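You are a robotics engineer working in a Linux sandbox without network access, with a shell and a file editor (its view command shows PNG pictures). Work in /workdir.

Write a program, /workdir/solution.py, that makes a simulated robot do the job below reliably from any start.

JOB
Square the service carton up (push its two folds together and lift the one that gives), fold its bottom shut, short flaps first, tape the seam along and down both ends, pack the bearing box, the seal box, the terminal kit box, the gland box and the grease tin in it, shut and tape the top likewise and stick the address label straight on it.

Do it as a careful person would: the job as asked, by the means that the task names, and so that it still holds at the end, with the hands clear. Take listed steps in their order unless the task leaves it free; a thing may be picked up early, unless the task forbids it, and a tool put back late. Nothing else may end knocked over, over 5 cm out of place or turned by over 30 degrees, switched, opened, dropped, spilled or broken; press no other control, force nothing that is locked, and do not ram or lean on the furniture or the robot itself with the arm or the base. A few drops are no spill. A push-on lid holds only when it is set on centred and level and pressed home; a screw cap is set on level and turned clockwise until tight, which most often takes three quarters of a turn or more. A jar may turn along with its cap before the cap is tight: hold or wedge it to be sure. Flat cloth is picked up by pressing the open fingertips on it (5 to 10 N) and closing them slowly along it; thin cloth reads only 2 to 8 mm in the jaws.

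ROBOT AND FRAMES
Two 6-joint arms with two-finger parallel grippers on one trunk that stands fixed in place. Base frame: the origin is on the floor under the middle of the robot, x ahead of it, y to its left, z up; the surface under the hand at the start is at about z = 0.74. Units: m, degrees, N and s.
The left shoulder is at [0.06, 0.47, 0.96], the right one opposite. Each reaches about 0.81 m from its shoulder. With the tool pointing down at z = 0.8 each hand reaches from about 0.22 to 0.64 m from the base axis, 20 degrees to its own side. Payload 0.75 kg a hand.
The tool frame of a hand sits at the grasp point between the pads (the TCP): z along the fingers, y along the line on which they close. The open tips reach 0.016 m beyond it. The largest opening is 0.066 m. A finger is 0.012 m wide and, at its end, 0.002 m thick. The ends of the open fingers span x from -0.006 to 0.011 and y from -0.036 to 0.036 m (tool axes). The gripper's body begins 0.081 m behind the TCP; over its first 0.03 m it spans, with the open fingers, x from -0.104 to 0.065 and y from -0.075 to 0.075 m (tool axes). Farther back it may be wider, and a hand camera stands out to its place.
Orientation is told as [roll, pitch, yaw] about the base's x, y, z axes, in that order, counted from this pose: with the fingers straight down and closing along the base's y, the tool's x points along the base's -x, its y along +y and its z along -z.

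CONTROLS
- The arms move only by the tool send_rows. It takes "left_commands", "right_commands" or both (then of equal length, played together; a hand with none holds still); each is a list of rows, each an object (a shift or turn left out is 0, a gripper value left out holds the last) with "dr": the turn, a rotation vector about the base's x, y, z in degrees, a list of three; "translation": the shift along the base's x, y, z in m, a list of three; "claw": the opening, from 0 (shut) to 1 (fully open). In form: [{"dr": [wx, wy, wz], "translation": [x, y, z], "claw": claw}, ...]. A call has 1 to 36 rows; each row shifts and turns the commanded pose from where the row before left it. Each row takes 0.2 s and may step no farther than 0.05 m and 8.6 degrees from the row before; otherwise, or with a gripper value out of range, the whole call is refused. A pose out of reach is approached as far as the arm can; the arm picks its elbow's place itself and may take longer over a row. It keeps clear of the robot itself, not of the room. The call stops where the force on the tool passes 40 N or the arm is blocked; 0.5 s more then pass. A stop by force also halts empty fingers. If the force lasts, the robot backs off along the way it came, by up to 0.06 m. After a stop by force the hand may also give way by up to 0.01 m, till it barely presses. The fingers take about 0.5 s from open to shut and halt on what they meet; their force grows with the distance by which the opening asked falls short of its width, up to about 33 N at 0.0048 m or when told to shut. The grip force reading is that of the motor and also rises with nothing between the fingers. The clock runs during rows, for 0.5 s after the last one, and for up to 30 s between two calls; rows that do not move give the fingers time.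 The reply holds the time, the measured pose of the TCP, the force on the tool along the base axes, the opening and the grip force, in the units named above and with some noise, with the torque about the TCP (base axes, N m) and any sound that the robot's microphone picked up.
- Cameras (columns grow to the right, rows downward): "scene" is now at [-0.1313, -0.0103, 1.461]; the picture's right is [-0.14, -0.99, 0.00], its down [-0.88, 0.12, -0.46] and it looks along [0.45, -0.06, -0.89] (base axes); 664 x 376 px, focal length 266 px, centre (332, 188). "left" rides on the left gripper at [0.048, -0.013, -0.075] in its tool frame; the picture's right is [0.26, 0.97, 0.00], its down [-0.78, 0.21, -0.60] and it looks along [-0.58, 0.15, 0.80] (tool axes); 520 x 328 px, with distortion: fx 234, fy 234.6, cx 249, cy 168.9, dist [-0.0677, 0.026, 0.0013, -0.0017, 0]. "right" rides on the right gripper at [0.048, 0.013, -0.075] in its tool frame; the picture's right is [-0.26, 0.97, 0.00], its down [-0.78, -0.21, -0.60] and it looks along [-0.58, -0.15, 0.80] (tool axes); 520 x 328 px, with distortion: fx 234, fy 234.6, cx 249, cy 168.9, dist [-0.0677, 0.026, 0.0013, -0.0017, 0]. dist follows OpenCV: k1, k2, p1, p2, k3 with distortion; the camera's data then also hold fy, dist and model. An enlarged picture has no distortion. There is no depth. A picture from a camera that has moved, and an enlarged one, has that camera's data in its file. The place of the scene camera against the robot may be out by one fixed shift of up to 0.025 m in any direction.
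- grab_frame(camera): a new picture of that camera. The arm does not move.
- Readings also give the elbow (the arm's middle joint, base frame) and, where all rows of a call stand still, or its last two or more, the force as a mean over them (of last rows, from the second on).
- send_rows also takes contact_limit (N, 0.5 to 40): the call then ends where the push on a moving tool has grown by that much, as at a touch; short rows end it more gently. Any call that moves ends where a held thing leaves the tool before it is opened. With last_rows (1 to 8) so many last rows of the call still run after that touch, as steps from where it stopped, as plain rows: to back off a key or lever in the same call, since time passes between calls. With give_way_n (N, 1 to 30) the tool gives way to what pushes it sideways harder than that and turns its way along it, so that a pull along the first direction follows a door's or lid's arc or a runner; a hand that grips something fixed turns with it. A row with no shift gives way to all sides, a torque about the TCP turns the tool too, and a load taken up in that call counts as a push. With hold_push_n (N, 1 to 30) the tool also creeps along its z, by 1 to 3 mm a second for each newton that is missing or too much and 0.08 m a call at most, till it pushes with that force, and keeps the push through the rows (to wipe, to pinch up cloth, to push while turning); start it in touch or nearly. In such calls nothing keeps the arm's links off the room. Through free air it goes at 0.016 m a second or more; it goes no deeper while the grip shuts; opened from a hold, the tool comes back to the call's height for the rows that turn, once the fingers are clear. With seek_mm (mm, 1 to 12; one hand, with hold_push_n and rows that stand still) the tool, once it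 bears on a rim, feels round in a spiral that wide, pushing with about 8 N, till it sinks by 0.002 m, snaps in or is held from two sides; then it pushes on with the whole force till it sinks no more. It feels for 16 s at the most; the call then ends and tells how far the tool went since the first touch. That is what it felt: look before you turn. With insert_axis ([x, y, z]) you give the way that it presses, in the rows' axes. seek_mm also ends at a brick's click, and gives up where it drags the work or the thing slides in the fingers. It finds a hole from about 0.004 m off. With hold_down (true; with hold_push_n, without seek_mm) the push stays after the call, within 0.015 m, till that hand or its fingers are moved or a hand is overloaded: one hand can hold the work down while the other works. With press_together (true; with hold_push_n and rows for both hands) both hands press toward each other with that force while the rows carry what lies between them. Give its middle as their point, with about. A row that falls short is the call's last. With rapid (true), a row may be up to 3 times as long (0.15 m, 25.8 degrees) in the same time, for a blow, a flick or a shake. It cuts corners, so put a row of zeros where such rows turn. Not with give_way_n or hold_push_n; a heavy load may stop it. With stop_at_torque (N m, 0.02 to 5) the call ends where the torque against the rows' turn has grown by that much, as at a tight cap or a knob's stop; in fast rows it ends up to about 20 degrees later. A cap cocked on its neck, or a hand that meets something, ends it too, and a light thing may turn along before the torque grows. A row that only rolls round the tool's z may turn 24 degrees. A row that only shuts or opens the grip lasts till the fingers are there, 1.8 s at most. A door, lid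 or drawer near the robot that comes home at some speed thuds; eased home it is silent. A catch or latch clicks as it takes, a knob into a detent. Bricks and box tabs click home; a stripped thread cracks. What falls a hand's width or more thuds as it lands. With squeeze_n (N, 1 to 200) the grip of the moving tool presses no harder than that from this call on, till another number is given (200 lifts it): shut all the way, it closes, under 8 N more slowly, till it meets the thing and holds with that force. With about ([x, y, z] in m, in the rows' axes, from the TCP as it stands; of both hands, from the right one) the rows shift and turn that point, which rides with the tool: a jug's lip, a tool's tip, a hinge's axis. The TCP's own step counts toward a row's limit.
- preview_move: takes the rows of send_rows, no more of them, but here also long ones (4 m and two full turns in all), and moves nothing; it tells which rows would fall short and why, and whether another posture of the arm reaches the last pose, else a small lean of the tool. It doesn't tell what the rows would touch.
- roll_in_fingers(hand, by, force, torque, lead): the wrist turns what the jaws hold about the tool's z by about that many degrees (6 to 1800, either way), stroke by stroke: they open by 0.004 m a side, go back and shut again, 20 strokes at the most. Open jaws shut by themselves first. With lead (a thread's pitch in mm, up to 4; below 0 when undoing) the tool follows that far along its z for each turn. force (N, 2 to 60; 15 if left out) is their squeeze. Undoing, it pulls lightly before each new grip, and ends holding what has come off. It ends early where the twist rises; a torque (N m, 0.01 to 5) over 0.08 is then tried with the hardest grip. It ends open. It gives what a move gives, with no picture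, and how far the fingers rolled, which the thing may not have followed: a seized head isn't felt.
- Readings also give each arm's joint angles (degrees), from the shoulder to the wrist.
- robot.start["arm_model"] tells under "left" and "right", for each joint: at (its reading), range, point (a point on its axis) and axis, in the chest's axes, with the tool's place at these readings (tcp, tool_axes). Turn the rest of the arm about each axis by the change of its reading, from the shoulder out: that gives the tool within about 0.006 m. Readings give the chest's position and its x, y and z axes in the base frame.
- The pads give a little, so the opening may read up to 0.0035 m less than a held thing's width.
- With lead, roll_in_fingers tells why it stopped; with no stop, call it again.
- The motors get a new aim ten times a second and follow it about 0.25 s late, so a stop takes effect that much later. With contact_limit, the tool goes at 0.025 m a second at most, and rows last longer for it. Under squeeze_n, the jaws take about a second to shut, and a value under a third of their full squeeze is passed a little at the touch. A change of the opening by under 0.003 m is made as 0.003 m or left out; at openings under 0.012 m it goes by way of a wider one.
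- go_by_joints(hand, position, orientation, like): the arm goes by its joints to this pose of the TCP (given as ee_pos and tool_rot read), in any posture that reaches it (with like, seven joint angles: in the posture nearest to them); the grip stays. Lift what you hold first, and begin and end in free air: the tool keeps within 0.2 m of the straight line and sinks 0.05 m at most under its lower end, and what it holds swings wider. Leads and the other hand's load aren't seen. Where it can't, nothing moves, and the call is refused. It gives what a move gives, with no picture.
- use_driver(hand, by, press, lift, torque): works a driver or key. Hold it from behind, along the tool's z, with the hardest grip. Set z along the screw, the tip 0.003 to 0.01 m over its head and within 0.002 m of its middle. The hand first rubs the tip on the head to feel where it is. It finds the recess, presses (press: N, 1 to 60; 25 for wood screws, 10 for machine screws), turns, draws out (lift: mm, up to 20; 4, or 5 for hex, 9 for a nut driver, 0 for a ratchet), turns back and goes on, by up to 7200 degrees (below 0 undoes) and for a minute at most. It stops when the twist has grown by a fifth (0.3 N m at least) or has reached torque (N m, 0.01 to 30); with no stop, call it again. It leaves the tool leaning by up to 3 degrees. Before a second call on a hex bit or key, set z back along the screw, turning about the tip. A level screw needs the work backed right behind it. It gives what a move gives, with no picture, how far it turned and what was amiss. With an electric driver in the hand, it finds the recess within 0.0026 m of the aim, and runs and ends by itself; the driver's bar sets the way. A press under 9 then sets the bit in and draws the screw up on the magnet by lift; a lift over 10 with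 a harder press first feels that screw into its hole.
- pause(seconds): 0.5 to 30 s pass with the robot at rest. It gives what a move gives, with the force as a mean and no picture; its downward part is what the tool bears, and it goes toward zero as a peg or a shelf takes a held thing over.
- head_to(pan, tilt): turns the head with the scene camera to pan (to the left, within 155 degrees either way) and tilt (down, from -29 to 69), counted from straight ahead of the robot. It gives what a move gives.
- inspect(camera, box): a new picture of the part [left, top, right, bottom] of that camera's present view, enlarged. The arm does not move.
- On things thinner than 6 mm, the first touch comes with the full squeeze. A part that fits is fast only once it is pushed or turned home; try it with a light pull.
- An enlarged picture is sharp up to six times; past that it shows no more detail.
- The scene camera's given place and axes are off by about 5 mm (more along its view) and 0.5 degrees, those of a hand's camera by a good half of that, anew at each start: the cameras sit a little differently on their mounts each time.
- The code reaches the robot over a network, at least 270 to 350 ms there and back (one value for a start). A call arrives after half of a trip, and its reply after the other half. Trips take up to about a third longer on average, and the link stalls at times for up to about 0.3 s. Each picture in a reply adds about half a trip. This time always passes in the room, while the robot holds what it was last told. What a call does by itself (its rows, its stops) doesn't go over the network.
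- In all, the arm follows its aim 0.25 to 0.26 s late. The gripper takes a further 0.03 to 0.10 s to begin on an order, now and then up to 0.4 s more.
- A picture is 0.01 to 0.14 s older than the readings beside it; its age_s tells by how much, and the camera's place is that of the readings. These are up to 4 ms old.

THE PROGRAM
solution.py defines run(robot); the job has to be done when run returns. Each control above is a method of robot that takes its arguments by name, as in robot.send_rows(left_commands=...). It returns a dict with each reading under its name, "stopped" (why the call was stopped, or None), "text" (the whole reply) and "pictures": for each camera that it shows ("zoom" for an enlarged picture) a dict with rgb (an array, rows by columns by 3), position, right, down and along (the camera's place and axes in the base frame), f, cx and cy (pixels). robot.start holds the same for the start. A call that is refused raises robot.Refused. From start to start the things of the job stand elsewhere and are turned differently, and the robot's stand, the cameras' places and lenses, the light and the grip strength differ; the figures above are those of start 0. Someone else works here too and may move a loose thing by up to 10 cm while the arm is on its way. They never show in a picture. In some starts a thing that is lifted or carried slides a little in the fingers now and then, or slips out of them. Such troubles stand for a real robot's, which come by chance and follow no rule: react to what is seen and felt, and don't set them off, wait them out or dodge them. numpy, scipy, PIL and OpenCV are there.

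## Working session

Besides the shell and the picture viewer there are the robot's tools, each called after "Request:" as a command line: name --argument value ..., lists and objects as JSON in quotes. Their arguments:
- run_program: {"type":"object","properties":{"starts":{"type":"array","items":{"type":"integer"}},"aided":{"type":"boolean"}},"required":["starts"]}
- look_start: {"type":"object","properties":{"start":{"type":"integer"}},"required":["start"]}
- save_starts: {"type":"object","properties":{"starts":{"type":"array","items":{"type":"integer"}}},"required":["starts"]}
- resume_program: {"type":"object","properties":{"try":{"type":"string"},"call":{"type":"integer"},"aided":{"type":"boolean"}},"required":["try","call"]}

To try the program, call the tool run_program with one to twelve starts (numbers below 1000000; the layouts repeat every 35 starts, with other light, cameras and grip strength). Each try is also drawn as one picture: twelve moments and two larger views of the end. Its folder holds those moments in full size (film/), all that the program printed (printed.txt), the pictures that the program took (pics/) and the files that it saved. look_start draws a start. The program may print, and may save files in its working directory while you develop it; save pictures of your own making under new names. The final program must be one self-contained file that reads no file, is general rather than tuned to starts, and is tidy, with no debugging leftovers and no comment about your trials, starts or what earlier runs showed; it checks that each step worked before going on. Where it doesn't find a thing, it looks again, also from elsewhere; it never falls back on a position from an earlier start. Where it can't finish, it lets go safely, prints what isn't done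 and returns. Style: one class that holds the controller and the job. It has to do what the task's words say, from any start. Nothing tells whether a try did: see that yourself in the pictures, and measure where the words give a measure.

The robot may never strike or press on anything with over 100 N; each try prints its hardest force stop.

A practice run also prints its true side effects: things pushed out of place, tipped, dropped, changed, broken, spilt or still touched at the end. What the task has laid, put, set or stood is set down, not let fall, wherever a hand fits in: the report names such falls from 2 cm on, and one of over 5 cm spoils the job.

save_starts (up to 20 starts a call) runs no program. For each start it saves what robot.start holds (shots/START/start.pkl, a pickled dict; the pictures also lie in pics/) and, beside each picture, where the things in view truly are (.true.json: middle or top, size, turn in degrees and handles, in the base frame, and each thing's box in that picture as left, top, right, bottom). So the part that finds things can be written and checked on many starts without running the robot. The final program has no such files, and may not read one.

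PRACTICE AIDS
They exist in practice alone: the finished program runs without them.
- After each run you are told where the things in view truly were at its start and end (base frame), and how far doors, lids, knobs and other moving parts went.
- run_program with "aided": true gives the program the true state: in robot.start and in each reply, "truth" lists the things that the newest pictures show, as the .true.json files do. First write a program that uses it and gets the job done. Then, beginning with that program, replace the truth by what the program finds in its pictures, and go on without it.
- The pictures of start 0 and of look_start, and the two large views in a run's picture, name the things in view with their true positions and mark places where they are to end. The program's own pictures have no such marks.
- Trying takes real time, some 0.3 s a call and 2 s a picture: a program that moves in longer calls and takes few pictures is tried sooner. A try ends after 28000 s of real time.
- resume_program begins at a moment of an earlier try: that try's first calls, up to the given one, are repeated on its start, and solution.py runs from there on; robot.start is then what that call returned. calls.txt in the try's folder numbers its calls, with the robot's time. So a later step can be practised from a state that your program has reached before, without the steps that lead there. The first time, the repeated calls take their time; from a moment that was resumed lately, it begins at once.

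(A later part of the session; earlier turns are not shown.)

```bash
cd /workdir; wc -l src/*.py
```

```text
  408 src/00_head.py
  191 src/10_arms.py
  194 src/20_eyes.py
  412 src/30_erect.py
  161 src/40_tape.py
  276 src/50_pack.py
   21 src/60_close.py
   97 src/70_label.py
   49 src/90_run.py
 1809 total
```

```bash
cd /workdir; cat src/00_head.py src/90_run.py; cat dev/wrap.py dev/go.py dev/build.sh
```

```text
"""Erects, packs, tapes and labels the service carton.

Lengths are in metres, angles in degrees. A pose is (position, rotation matrix) in the base frame; a waypoint
adds the wrench that the hand is to exert there. A place is (x, y, yaw) on the bench. A shape is a list of convex
parts, each given by its corners. The carton's axes are u (along the seam), w (across it) and up.
"""
import re
from collections import namedtuple
from itertools import product

import cv2
import numpy as np
from scipy.ndimage import gaussian_filter1d
from scipy.optimize import minimize
from scipy.spatial.transform import Rotation


def vec(*values):
    return np.array(values[0] if len(values) == 1 else values, float)


X, Y, Z = np.eye(3)
ZERO = np.zeros(3)
DOWN = np.diag([-1., 1., -1.])
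LEFT, RIGHT = HANDS = ('left', 'right')
SIDE = {LEFT: 1, RIGHT: -1}
BENCH = 0.74

JOINT_LOW = vec(-175, -104, 2, -175, -105, -175)
JOINT_HIGH = vec(175, 70, 178, 175, 126, 175)
STIFFNESS = vec(78, 180, 180, 50, 50, 10)           # N m per radian
UPPER_ARM, FOREARM, HAND_LENGTH = vec(.06, 0, .3), .3, .1998
EASY_REACH = .565                                   # farther from the shoulder the force reading is unusable
OPENING = .066
TIP = vec(0, 0, .016)
HULL = vec([(x, y * s, z) for s in (-1, 1) for x, y, z in (
    (0, .036, .016), (.022, .075, -.072), (-.022, .075, -.072), (.022, .075, -.1), (-.022, .075, -.1),
    (.065, .027, -.065), (.065, .027, -.092), (-.115, .022, -.1), (-.115, .022, -.145),
    (.04, .04, -.22), (-.04, .04, -.22))])
CAMERA_EYE = {hand: vec(.048, -.013 * SIDE[hand], -.075) for hand in HANDS}

# How far things may be from where they read. An arm's rows: six joints, its camera's shift and turn, its foot's.
ARM_DOUBT = vec([1, .6, .6], [3, 3, 3], [.003] * 3, [.35] * 3, [.004] * 3, [.4, .4, .01])
SCENE_DOUBT = vec([.015] * 3, [.6] * 3)

HALF_CARTON = vec(.122, .087, 0)                    # to the middle of the walls
ON_ITS_SIDE, ON_ITS_END = vec(.124, .137, .089), vec(.089, .095, .124)      # half sizes, flaps toward the robot
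FLAP, FLOOR = .086, .008
AJAR = -43                                          # where the front top flap rests while the carton is packed
RIM_ON_FLAPS, RIM_ON_BOTTOM = .187, .104            # height of the long flaps' creases
SITE = vec(.35, -.04, -29)                          # where both hands reach the carton best
SWEEP = .17                                         # the room that it needs there to be turned
PUSHING_PAD = vec(0, -.02, .016)                    # on the right hand, as it squares the carton up

WARM = vec(1, 0, -1)


def unit(v):
    return v / np.linalg.norm(v, axis=-1, keepdims=True)


def cos_sin(angle):
    return np.cos(np.radians(angle)), np.sin(np.radians(angle))


def bearing(v):
    return np.degrees(np.arctan2(v[1], v[0]))


def wrap(angle, period=360):
    return (angle + period / 2) % period - period / 2


def spin(rotation_vector):
    return cv2.Rodrigues(np.radians(rotation_vector))[0]


def rotvec(matrix):
    return Rotation.from_matrix(matrix).as_rotvec(degrees=True)


def rz(angle):
    return spin(Z * angle)


def aim(heading, lean=0., roll=0.):
    """Fingers leaning from straight down toward a heading, then rolled about themselves."""
    return rz(heading) @ spin(-Y * lean) @ DOWN @ rz(roll)


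def at(point, rotation, force=ZERO, offset=TIP):
    """The waypoint that has the tool's point `offset` at `point`, pushing there with `force`."""
    arm = rotation @ offset
    return point - arm, rotation, np.r_[force, np.cross(arm, force)]


def shifted(pose, by=ZERO, force=ZERO):
    return at(pose[0] + by, pose[1], force, ZERO)


def facing(hand, eye, target, roll=0.):
    """The waypoint that has the hand's camera at `eye` and shows the target clear of the fingers."""
    sight = unit(target - eye)
    rotation = aim(bearing(sight), np.degrees(np.arccos(-sight[2])), roll) @ spin(vec(6 * SIDE[hand], 23, 0))
    return at(eye, rotation, offset=CAMERA_EYE[hand])


def blend(a, b, share):
    return (a[0] + (b[0] - a[0]) * share, spin(rotvec(b[1] @ a[1].T) * share) @ a[1],
            *(x + (y - x) * share for x, y in zip(a[2:], b[2:])))


def steps_between(a, b, shift, turn):
    return int(np.ceil(max(np.linalg.norm(b[0] - a[0]) / shift, np.linalg.norm(rotvec(b[1] @ a[1].T)) / turn) - 1e-6))


def lowest(pose):
    return pose[0][2] + (HULL @ pose[1][2]).min()


def hand_points(opening):
    """Points all over a hand, in its tool's axes."""
    fingers = [(x * min(.006 + .32 * back, .028), side * min(opening / 2 + y, .075), .016 - back)
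               for back in np.arange(0, .088, .011) for y in (0, .002 + .45 * back) for x in (-1, 1) for side in (-1, 1)]
    return np.r_[fingers, block((-.022, .022), np.linspace(-.075, .075, 7), (-.072, -.1)),
                 block([.065], (-.027, 0, .027), (-.065, -.092)), block((-.06, -.09, -.115), (-.022, .022), (-.1, -.145)),
                 block((-.04, 0, .04), (-.04, 0, .04), np.arange(-.11, -.3, -.03))]


def swept(poses, opening):
    points = hand_points(opening)
    return np.concatenate([pose[0] + points @ pose[1].T for pose in poses])


def clearance(points, obstacles):
    """The least distance from these points to any of the obstacles: blocks, each as (place, size[, corner radius])."""
    def distance(place, size, rounding=0.):
        local = (points - spot(place)) @ rz(place[2])
        beyond = np.abs(local[:, :2]) - size[:2] / 2 + rounding
        aside = np.linalg.norm(np.maximum(beyond, 0), axis=1) + np.minimum(beyond.max(1), 0) - rounding
        return np.maximum(aside, local[:, 2] - size[2]).min()

    return min(distance(*obstacle) for obstacle in obstacles)


def moved(place, x=0., y=0.):
    return place + rz(place[2]) @ vec(x, y, 0)


def shoulder(hand):
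    return vec(.06, .47 * SIDE[hand], .96)


def stretch(hand, pose):
    """The wrist's distance from the shoulder."""
    return np.linalg.norm(pose[0] - pose[1][:, 2] * HAND_LENGTH - shoulder(hand))


def forward(hand, joints):
    """The tool's pose, and each joint's axis and pivot."""
    twist = -SIDE[hand] * Z
    point, rotation, hinges = shoulder(hand), np.eye(3), []
    for angle, axis, link in zip(joints, (twist, Y, Y, twist, Y, twist),
                                 (ZERO, UPPER_ARM, Z * FOREARM, ZERO, ZERO, Z * HAND_LENGTH)):
        hinges.append((rotation @ axis, point))
        rotation = rotation @ spin(axis * angle)
        point = point + rotation @ link
    return point, rotation, hinges


def jacobian(hand, joints):
    point, _, hinges = forward(hand, joints)
    axes, pivots = map(np.array, zip(*hinges))
    return np.c_[np.cross(axes, point - pivots), axes].T


def inverse(hand, pose, wrist_bend=1):
    """Joint angles with the elbow up and the wrist bent forward (1) or back (-1); NaN out of reach."""
    wrist = pose[0] - pose[1][:, 2] * HAND_LENGTH - shoulder(hand)
    upper, crank = np.linalg.norm(UPPER_ARM), np.arctan2(UPPER_ARM[0], UPPER_ARM[2])
    cosine = (wrist @ wrist - upper ** 2 - FOREARM ** 2) / (2 * upper * FOREARM)
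    if abs(cosine) > 1:
        return np.full(6, np.nan)
    bend = np.arccos(cosine)
    lift = np.degrees(np.arctan2(np.hypot(*wrist[:2]), wrist[2]) - crank
                      - np.arctan2(FOREARM * np.sin(bend), upper + FOREARM * cosine))
    waist, elbow = bearing(wrist), np.degrees(bend + crank)
    rest = (rz(waist) @ spin(Y * (lift + elbow))).T @ pose[1]
    sign = -SIDE[hand]
    return vec(sign * waist, lift, elbow, sign * bearing(rest[:, 2] * wrist_bend),
               wrist_bend * np.degrees(np.arccos(np.clip(rest[2, 2], -1, 1))), sign * bearing(rest[2, :2] * (-1, 1) * wrist_bend))


def block(xs, ys, zs):
    return vec(list(product(xs, ys, zs)))


def drum(x, y, radius, zs):
    return vec([(x + radius * c, y + radius * s, z) for c, s in zip(*cos_sin(np.arange(0, 360, 15))) for z in zs])


def spot(place, height=0.):
    return vec(place[0], place[1], BENCH + height)


def placed(shape, place):
    rotation = rz(place[2])
    return [spot(place) + part @ rotation.T for part in shape]


def flat_carton():
    """The upper faces of the folded carton, about the middle of the wall that it lies on."""
    left = [block((-.1178, .046), (-.1356, .1356), [0]), block((-.1215, .05), (-.05, .05), [0])]
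    right = [block((.054, .2878), (-.137, .137), [.0117]), block((.05, .2915), (-.052, .052), [.0117])]
    return [part + np.outer(.006 + .019 * part[:, 0], Z) for part in left] + right


def swing(angle):
    """How far the right fold has moved when the flat carton has opened by this angle."""
    c, s = cos_sin(angle)
    return vec(c - 1, 0, s - .035) * .17


def lying_carton(half, slant=0.):
    part = block((-half[0], half[0]), (-half[1], half[1]), (0, 2 * half[2]))
    return [part + np.outer(part[:, 2] * np.radians(slant), X)]


def standing_carton(rim, flaps):
    """The carton with its upper flaps (at -u, +u, -w, +w) folded in by these angles from upright."""
    shape = [block((-.124, .124), (-.089, .089), (0, rim - .002))]
    for wall, angle in zip((-X, X, -Y, Y), flaps):
        half = np.where(wall, .002, HALF_CARTON - .005)
        flap = block((-half[0], half[0]), (-half[1], half[1]), (0, FLAP))
        shape.append(flap @ spin(np.cross(wall, Z) * angle).T + crease(wall, rim))
    return shape


def crease(wall, rim):
    return wall * HALF_CARTON + Z * (rim - .004 * abs(wall[0]))


def project(view, points):
    local = (points - view['eye']) @ view['axes']
    return view['centre'] + view['focal'] * local[..., :2] / np.maximum(local[..., 2:], .02)


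def sample(image, pixels):
    """The image's values at these pixels; NaN outside it."""
    grid = pixels.astype('f4').reshape(len(pixels), -1, 2)
    values = cv2.remap(image, grid[..., 0], grid[..., 1], cv2.INTER_LINEAR, borderValue=(np.nan,) * 3)
    return values.reshape(pixels.shape[:-1] + image.shape[2:])


def silhouette(pixels, shape, size):
    """The mask of a shape whose corners show at these pixels, and the rim of each part as corner indices."""
    mask, rims, first = np.zeros(size, 'f4'), [], 0
    for part in shape:
        rims.append(first + cv2.convexHull(pixels[first:first + len(part)].astype('f4'), returnPoints=False)[:, 0])
        cv2.fillConvexPoly(mask, (pixels[rims[-1]] * 16).round().astype('i4'), 1, shift=4)
        first += len(part)
    return mask, rims


def edge_marks(view, shape, tint, reach):
    """Looks across the shape's outline, `reach` pixels to each side, for where the tint ends.

    Gives each outline point as weights of the corners, its outward normal and the edge found (NaN for none).
    """
    corners = np.concatenate(shape)
    pixels, each = project(view, corners), np.eye(len(corners))
    mask, rims = silhouette(pixels, shape, view['rgb'].shape[:2])
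    weights, tangents = [], []
    for a, b in ((a, b) for rim in rims for a, b in zip(rim, np.roll(rim, -1))):
        count = min(int(np.linalg.norm(pixels[b] - pixels[a]) / 8 + .5), 40)
        weights += [each[a] + (each[b] - each[a]) * (i + .5) / count for i in range(count)]
        tangents += [pixels[b] - pixels[a]] * count
    weights, tangents = vec(weights), unit(vec(tangents))
    points, normals = project(view, weights @ corners), tangents[:, ::-1] * (1, -1)
    outer = sample(mask, points[:, None] + normals[:, None] * vec(2.5, 5, 8)[:, None]).max(1) < .5
    weights, tangents, points, normals = (x[outer] for x in (weights, tangents, points, normals))
    if not outer.any():
        return weights, normals, points
    offsets = np.arange(-reach - 4, reach + 4.01, .5)
    colours = sample(view['rgb'], points[:, None, None] + offsets[:, None, None] * normals[:, None, None]
                     + np.arange(-2, 3)[:, None] * tangents[:, None, None]).mean(2)
    fall = np.nan_to_num(-2 * gaussian_filter1d(colours @ tint, 2, axis=1, order=1))
    light = colours.max(2)
    fall[~(np.roll(light, -7, 1) > .35 * np.roll(light, 7, 1)) & (tint.sum() == 0)] = 0     # hidden by an arm
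    fall[:, :8] = fall[:, -8:] = 0
    best = np.clip(fall.argmax(1), 1, len(offsets) - 2)
    before, peak, after = (fall[np.arange(len(best)), best + i] for i in (-1, 0, 1))
    found = offsets[best] + .25 * (before - after) / np.minimum(before - 2 * peak + after, -1e-6)
    found[(peak < 4) | (before <= 0) | (after <= 0)] = np.nan
    return weights, normals, points + found[:, None] * normals


def confirmed(view, shape, tint):
    """The share of the shape's outline that lies on an edge of the picture."""
    weights, _, edges = edge_marks(view, shape, tint, 4)
    return np.sum(np.linalg.norm(project(view, weights @ np.concatenate(shape)) - edges, axis=1) < 1.5) / max(len(edges), 1)


def fit_outline(model, guess, doubt, tint, reach):
    """Tunes the values of `model` (values -> shape, views) until the shape's outline lies on the pictures' edges."""
    def misses(change):
        shape, views = model(guess + change * doubt)
        corners = np.concatenate(shape)
        return np.concatenate([((project(view, weights @ corners) - edges) * normals).sum(1)
                               for view, (weights, normals, edges) in zip(views, marks)])

    change = np.zeros(len(guess))
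    for pixels in np.r_[np.geomspace(reach, 4, 5).round(), 4]:
        shape, views = model(guess + change * doubt)
        marks = [edge_marks(view, shape, tint, pixels) for view in views]
        for scale in pixels / vec(3, 5, 7):
            miss = misses(change)
            slopes = np.nan_to_num([misses(change + step) - miss for step in np.eye(len(guess)) * .01]) / .01
            weighted = slopes * np.nan_to_num(.25 / (scale ** 2 + miss ** 2))
            change -= np.linalg.solve(weighted @ slopes.T + np.eye(len(guess)), weighted @ np.nan_to_num(miss) + change)
    return guess + change * doubt


def tan(colours):
    """How much like card these colours are, from 0 to 1."""
    red, green, blue = np.moveaxis(colours, -1, 0)
    return np.clip((red - blue) / (red + 1e-3) * 8 - .6, 0, 1) * (green > .68 * red) * (blue > .3 * red) * (red > .6)


def hued(hue, spread, saturation):
    def likeness(colours):
        hues, saturations, _ = cv2.split(cv2.cvtColor(colours.astype('f4'), cv2.COLOR_RGB2HSV))
        return (np.abs(wrap(hues - hue)) < spread) * np.clip((saturations - saturation) * 8, 0, 1)
    return likeness


def grey(colours):
    return np.clip(2 - 8 * np.ptp(colours, axis=-1) / (colours.max(-1) + 1e-3), 0, 1)


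def print_shades(item, points):
    """The shade that an item's top has at these points of it."""
    shades = np.zeros(points.shape[:-1])
    for half, low, high, shade in item.marks:
        inside = np.minimum(half * item.size[0] - np.abs(points[..., 0]),
                            (high - low) / 2 * item.size[1] - np.abs(points[..., 1] - (high + low) / 2 * item.size[1]))
        shades += (shade - shades) * np.clip(.5 + inside / .002, 0, 1)
    return shades


def fit_print(view, item, top, doubt):
    """Tunes the values of `top` (values -> pose of the item's top) until its print lies on the picture's.

    Gives the values and the likeness, up to 1.
    """
    points = block(*(np.linspace(-.47, .47, 60) * item.size[axis] for axis in (0, 1)), [0])
    shades, image = print_shades(item, points), cv2.GaussianBlur(view['rgb'] @ item.tint.astype('f4'), (0, 0), 1)

    def cost(change):
        origin, axes = top(change * doubt)
        seen = sample(image, project(view, origin + points @ axes.T))
        shown = ~np.isnan(seen)
        return .003 * change @ change - (np.corrcoef(seen[shown], shades[shown])[0, 1] if shown.mean() > .6 else 0)

    steps = np.eye(len(doubt))
    start = min(np.r_[steps * 0, steps, -steps, steps * 2, steps * -2], key=cost)
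    best = minimize(cost, start, method='Nelder-Mead', options=dict(initial_simplex=np.r_[[start], start + steps / 2], xatol=.02))
    return best.x * doubt, -best.fun


# The `marks` on an item's top show in `tint`; each is (half width, from, to, shade), in parts of the top's size.
Item = namedtuple('Item', 'name size tint likeness marks')
BOX_PRINT = (.35, .29, .39, .5), (.42, .04, .16, .45), (.3, -.13, -.02, .45), (.36, -.445, -.23, 1), (.27, -.41, -.27, .55)
BEARINGS = Item('bearing box', vec(.052, .052, .034), X, hued(212, 25, .2), BOX_PRINT)
SEALS = Item('seal box', vec(.045, .06, .024), X, hued(140, 35, .2), BOX_PRINT)
TERMINALS = Item('terminal kit box', vec(.05, .078, .036), Y, grey, BOX_PRINT)
GLANDS = Item('gland box', vec(.048, .07, .032), Z, hued(25, 20, .2), BOX_PRINT)
TIN = Item('grease tin', vec(.051, .051, .037), vec(.4, .4, -1), hued(55, 20, .12), [(.33, -.3, .3, 1)])
GOODS = {LEFT: [BEARINGS, SEALS, TERMINALS, GLANDS], RIGHT: [TIN]}
FEEDER = vec(.12, .14, .075)                        # with the label that overhangs it
LABEL = Item('address label', vec(.092, .13, .075), Z, grey,
             ((.413, -.438, .438, 1), (.33, .33, .39, .7), (.3, -.07, .18, .85), (.29, -.32, -.17, .55)))
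PINCH, LABEL_W = .045, -.043                        # from the label's middle to the fingertips; from the seam to it

Plan = namedtuple('Plan', 'cost line slide space')

# Degrees and metres by which a grasp differs from one straight down across an item's middle.
Grasp = namedtuple('Grasp', 'turn lean skew roll slide')

# `outline` is told from the bench by `tint`; `patch` is the part that has the thing's own colour.
Thing = namedtuple('Thing', 'name outline tint patch likeness yaws')

# The tape gun as it lies, about its roller: x from the handle to the roller, y toward the roll.
HANDLE = block((-.294, -.165), (.022, .0425), (.016, .043))
GUN = Thing('tape gun', [drum(-.105, .06, .054, (.005, .054)), HANDLE], WARM,
            [drum(-.105, .06, .037, [.055]), HANDLE], hued(0, 13, .3), range(-60, 61, 4))
SPARE_ROLL = Thing('spare roll', [drum(0, 0, .054, (0, .048))], WARM, [drum(0, 0, .054, (0, .048))], hued(30, 15, .35), [0])
ROLLER, GUN_HEEL, GUN_CENTRE = vec(0, 0, .029), vec(.008, -.007, 0), vec(-.109, .05, .027)
ROLLER_RADIUS = .012
GUN_GRIP, GUN_HOLD = vec(-.182, .032, .027), spin(-Y * 40) @ aim(180)      # aslant, the pads bear more of its twist


def gun_rotation(yaw, pitch, roll=90):
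    return rz(yaw) @ spin(Y * pitch) @ spin(X * roll)


class Trouble(Exception):
    """A step has not worked."""

    # ---- The job ----

    def withdraw(self, hand):
        """Opens a hand, after putting back the gun if it has it, and brings it up to its lookout."""
        self.trim[hand], self.working_point[hand] = np.zeros(6), ZERO
        if self.load[hand][0] > 3 and self.opening(hand) > .01:
            self.move(right=self.above(hand, self.goal[hand]))
            self.put_gun_back()
        self.load[hand] = 0, ZERO
        self.goal[hand] = shifted(self.pose(hand))
        self.grip(min(1, self.opening(hand) / OPENING + .2), hand)
        self.shift(**{hand: -self.goal[hand][1] @ Z * .03}, speed=.06)
        if lowest(self.goal[hand]) < .97:
            self.move(**{hand: self.above(hand, self.goal[hand])}, speed=.1)
        if self.bend[hand] < 0:
            self.flip_wrist(hand)
        self.park(hand)

    def recover(self):
        for hand in HANDS:
            self.withdraw(hand)
        if self.carton is not None:
            self.find_again()

    def steps(self):
        """What is to be done, and the actions for it, which are begun anew if one of them does not work."""
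        taping = self.hold_flaps, self.take_gun, self.tape_seam, self.put_gun_back, self.check_tape
        return [('find the carton', self.calibrate),
                ('square the carton up', self.make_room, self.square_up),
                ('stand it bottom up', self.make_room, self.stand_up),
                ('fold the short bottom flaps', self.fold_short_bottom_flaps),
                ('turn it lengthwise', self.turn_lengthwise),
                ('fold the long bottom flaps', self.fold_long_flaps),
                ('tape the bottom', *taping),
                ('lay the carton on its end', self.lay_on_end),
                ('stand it on its bottom', self.stand_on_bottom),
                ('open it', self.open_front_flap),
                ('pack the bearing box', self.pack_bearings),
                ('pack the seal box', self.pack_seals),
                ('pack the terminal kit box', self.pack_terminals),
                ('pack the gland box', self.pack_glands),
                ('pack the grease tin', self.pack_tin),
                ('bend the front flap up again', self.close_front_flap),
                ('fold the short top flaps', self.fold_short_top_flaps),
                ('turn the carton back', self.turn_back),
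                ('fold the long top flaps', self.fold_long_flaps),
                ('tape the top', *taping),
                ('stick the label on', self.take_label, self.stick_label)]


import sys; sys.path.insert(0,'/workdir/dev')
import harness, pickle, os, time, traceback
np.set_printoptions(precision=3,suppress=True,linewidth=250)
def fmt(a):
    if isinstance(a,dict): return ' '.join(f'{k}:{fmt(v)}' for k,v in a.items())
    if isinstance(a,(np.ndarray,list,tuple)): return '['+' '.join(fmt(x) for x in np.ravel(a))+']'
    if isinstance(a,(float,np.floating)): return f'{a*1e3:.0f}m' if 0<abs(a)<1.3 and a!=1 else f'{a:.1f}'.replace('.0','')
    return str(a)
class Dev(Packer):
    out=None; tries=2; truth={}; pictures=True; folder='.'
    def log(s,*a):
        if Dev.out and s.robot.n>=s.robot._quiet: print(f'[{s.robot.n}]',*map(fmt,a),file=Dev.out,flush=True)
    def call(s,control,**kw):
        r=Packer.call(s,control,**kw)
        for t in r.get('truth') or []: Dev.truth[t['name'].replace('service carton','c').strip()]=t
        if r.get('heard'): s.log('heard',r['heard'])
        if r['stopped'] or 'out of reach' in r['text']: s.log('STOP',r['stopped'],[l for l in r['text'].split('\n') if 'reach' in l or 'clear' in l][:2])
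        return r
    def state(s):
        o=[]; T=Dev.truth
        if 'c' in T:
            c=T['c']; up=c['tilt']>45 and 'c inside' in T
            o.append(fmt(vec(*(T['c inside']['top'] if up else c['centre']),(T['c inside'] if up else c)['yaw'],c['tilt'])))
        return ' '.join(o+sorted(''.join(w[0] for w in n.split()[1:3])+f"={t['now']:.0f}" for n,t in T.items() if n.startswith('c ') and 'now' in t and n not in('c back wall','c left wall') and abs(t['now'])>1))
    def note(s,*a,picture=True,at=None,radius=.22):
        if picture and Dev.pictures: s.zoom(spot(s.carton,.1) if at is None else at,radius)
        s.log(*a,'| lag',*[' '.join('%.0f'%x for x in s.lag(h)*1e3)+';' for h in HANDS],*(['|',s.state()] if picture else []))
    def seen(s,name,match,place):
        t=s.thing(name)
        if match and (match<.83 or t is None or np.linalg.norm(place[:2]-t[:2])>.008): s.log('  seen',name,match,place,t)
    def thing(s,name):
        t=Dev.truth.get(name) or Dev.truth.get('red '+name); return t and vec(*t['centre'],t['yaw'],t['tilt'])
    def drawn(s,name,views,shape,*a):
        s.log(name,*a,'|',s.state() if name=='carton' else s.thing(name))
        if not Dev.out or s.robot.n<s.robot._quiet: return
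        ims=[]
        for v in views:
            im=np.nan_to_num(v['rgb'])[:,:,::-1].astype('u1').copy(); px=project(v,np.concatenate(shape))
            for rim in silhouette(px,shape,im.shape[:2])[1]: cv2.polylines(im,[(px[rim]*16).astype('i4')],True,(255,0,255),1,cv2.LINE_AA,4)
            ims.append(cv2.resize(im,(int(im.shape[1]*328/im.shape[0]),328)))
        cv2.imwrite(f"{Dev.folder}/fit_{s.robot.n:04d}_{name.split()[0]}.png",np.hstack(ims))
def drive(robot,replay=None,first=0,upto=0,last=99,quiet=None):
    "first: step to begin with, from the checkpoint of the try 'replay'; calls up to 'upto' are replayed"
    R=harness.Rec(robot,replay,upto); R._quiet=upto if quiet is None else quiet; s=Dev(R)
    if replay:
        d=harness.rundir(replay); ck=pickle.load(open(d+'/check.pkl','rb')); n,state,Dev.truth=pickle.loads(ck[first]); s.__dict__.update(state); R.n=n
        ck={k:v for k,v in ck.items() if k<=first}
        for e in R._log[1:n+1]: R._w(e)
    else: ck={}
    drive.R=R; drive.s=s; acts=[(g,a) for g,(name,*actions) in enumerate(s.steps()) for a in actions]+[(99,None)]
    s.bend={h:int(s.bend[h]) for h in HANDS}; i=first; tries={}
    while True:
        g,act=acts[i]
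        if i not in ck or i==first: ck[i]=pickle.dumps((R.n,{k:v for k,v in s.__dict__.items() if k!='robot'},Dev.truth))
        if robot: pickle.dump(ck,open('check.pkl','wb'))
        if i>last or not act: break
        s.log('STEP',i,act.__name__,'t',s.reading['t'])
        try:
            if tries.get(g) and acts[i-1][0]!=g: s.recover()
            act(); i+=1
        except Trouble as e:
            s.log('TROUBLE',e,[f.lineno for f in traceback.extract_tb(e.__traceback__)][1:5]); print('TROUBLE',i,act.__name__,e)
            if robot: s.snap('scene')
            tries[g]=tries.get(g,0)+1; i=[a[0] for a in acts].index(g)
            if tries[g]>=Dev.tries: return
    s.log('END t',s.reading['t']); print('END',i)
def rollernote(s,*a,picture=True):
    "roller in carton axes: by the program, by the truth"
    turn=rz(s.carton[2]); p,R=s.pose(RIGHT); o,A=s.gun_in_hand; G=R@A; mine=(p+R@(o+A@ROLLER)-spot(s.carton,s.rim))@turn
    keep=s.reading['right_moment']
    if picture: s.zoom(p+R@(o+A@vec(-.08,.02,.029)),.14)
    s.reading['right_moment']=keep
    t=Dev.truth.get('red tape gun'); g=turn.T@G; out=['mine',mine,'p%.0f'%np.degrees(np.arctan2(-g[2,0],g[0,0]))]
    if picture and t:
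        C=vec(t['centre']); d=vec(t['handles'][0])-C; c=Dev.truth.get('c inside') or {'top':s.carton,'yaw':s.carton[2]}; e=d@turn; pitch=np.degrees(np.arctan2(e[2],-e[0]))+10.3
        gy=np.cross(G[:,2],-unit(d)); gy=unit(gy*.984-unit(d)*.178); r=(C-1.51*d-.0767*gy-vec(*c['top'][:2],BENCH+s.rim))@rz(s.carton[2]+wrap(c['yaw']-s.carton[2],180))
        out+=['true',r,'p%.0f'%pitch,vec(*c['top'][:2],c['yaw'])]
    s.log(*a,*out,'lag',s.lag(RIGHT)@turn,'F%.0f'%np.linalg.norm(s.reading['right_ft_force']),'op%.1f'%(s.opening(RIGHT)*1e3))
Dev.roller=rollernote
"""go.py [try first_step [max_call]] [-l last_step] [-x extra.py]: writes solution.py; with a try, finds the call to resume from."""
import sys,os,subprocess
sys.path.insert(0,'/workdir/dev'); import harness
a=sys.argv[1:]; opt=lambda k,d:(a.pop(a.index(k)+1),a.remove(k))[0] if k in a else d
last=int(opt('-l',99)); extra=opt('-x',None); show=opt('-s',None)
subprocess.run('/workdir/dev/build.sh'); src=open('/workdir/dev/job.py').read()+open('/workdir/dev/wrap.py').read()+(open(extra).read() if extra else '')
rep=None; first=upto=0
if a:
    rep=os.path.basename(harness.rundir(a[0])); first=int(a[1]); g={'__name__':'x'}; exec(compile(src,'solution','exec'),g)
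    if show: g['Dev'].out=sys.stdout; g['Dev'].folder='/workdir/dev/fits'; os.makedirs('/workdir/dev/fits',exist_ok=True)
    try: g['drive'](None,rep,first,int(a[2]) if len(a)>2 else 10**9,last,quiet=int(show or 0)); upto=g['drive'].R.n
    except harness.Mismatch as m: upto=m.args[0]; print(m.args)
    except AttributeError as e:
        if 'NoneType' not in str(e): raise
        upto=int(a[2])
    print('resume',rep,upto)
else: compile(src,'solution','exec')
if not show: open('/workdir/solution.py','w').write(src+f"\n\ndef run(robot):\n    Dev.out=open('dbg.txt','w'); drive(robot,{rep!r},{first},{upto},{last})\n")
#!/bin/bash
cat /workdir/src/*.py > /workdir/dev/job.py
```

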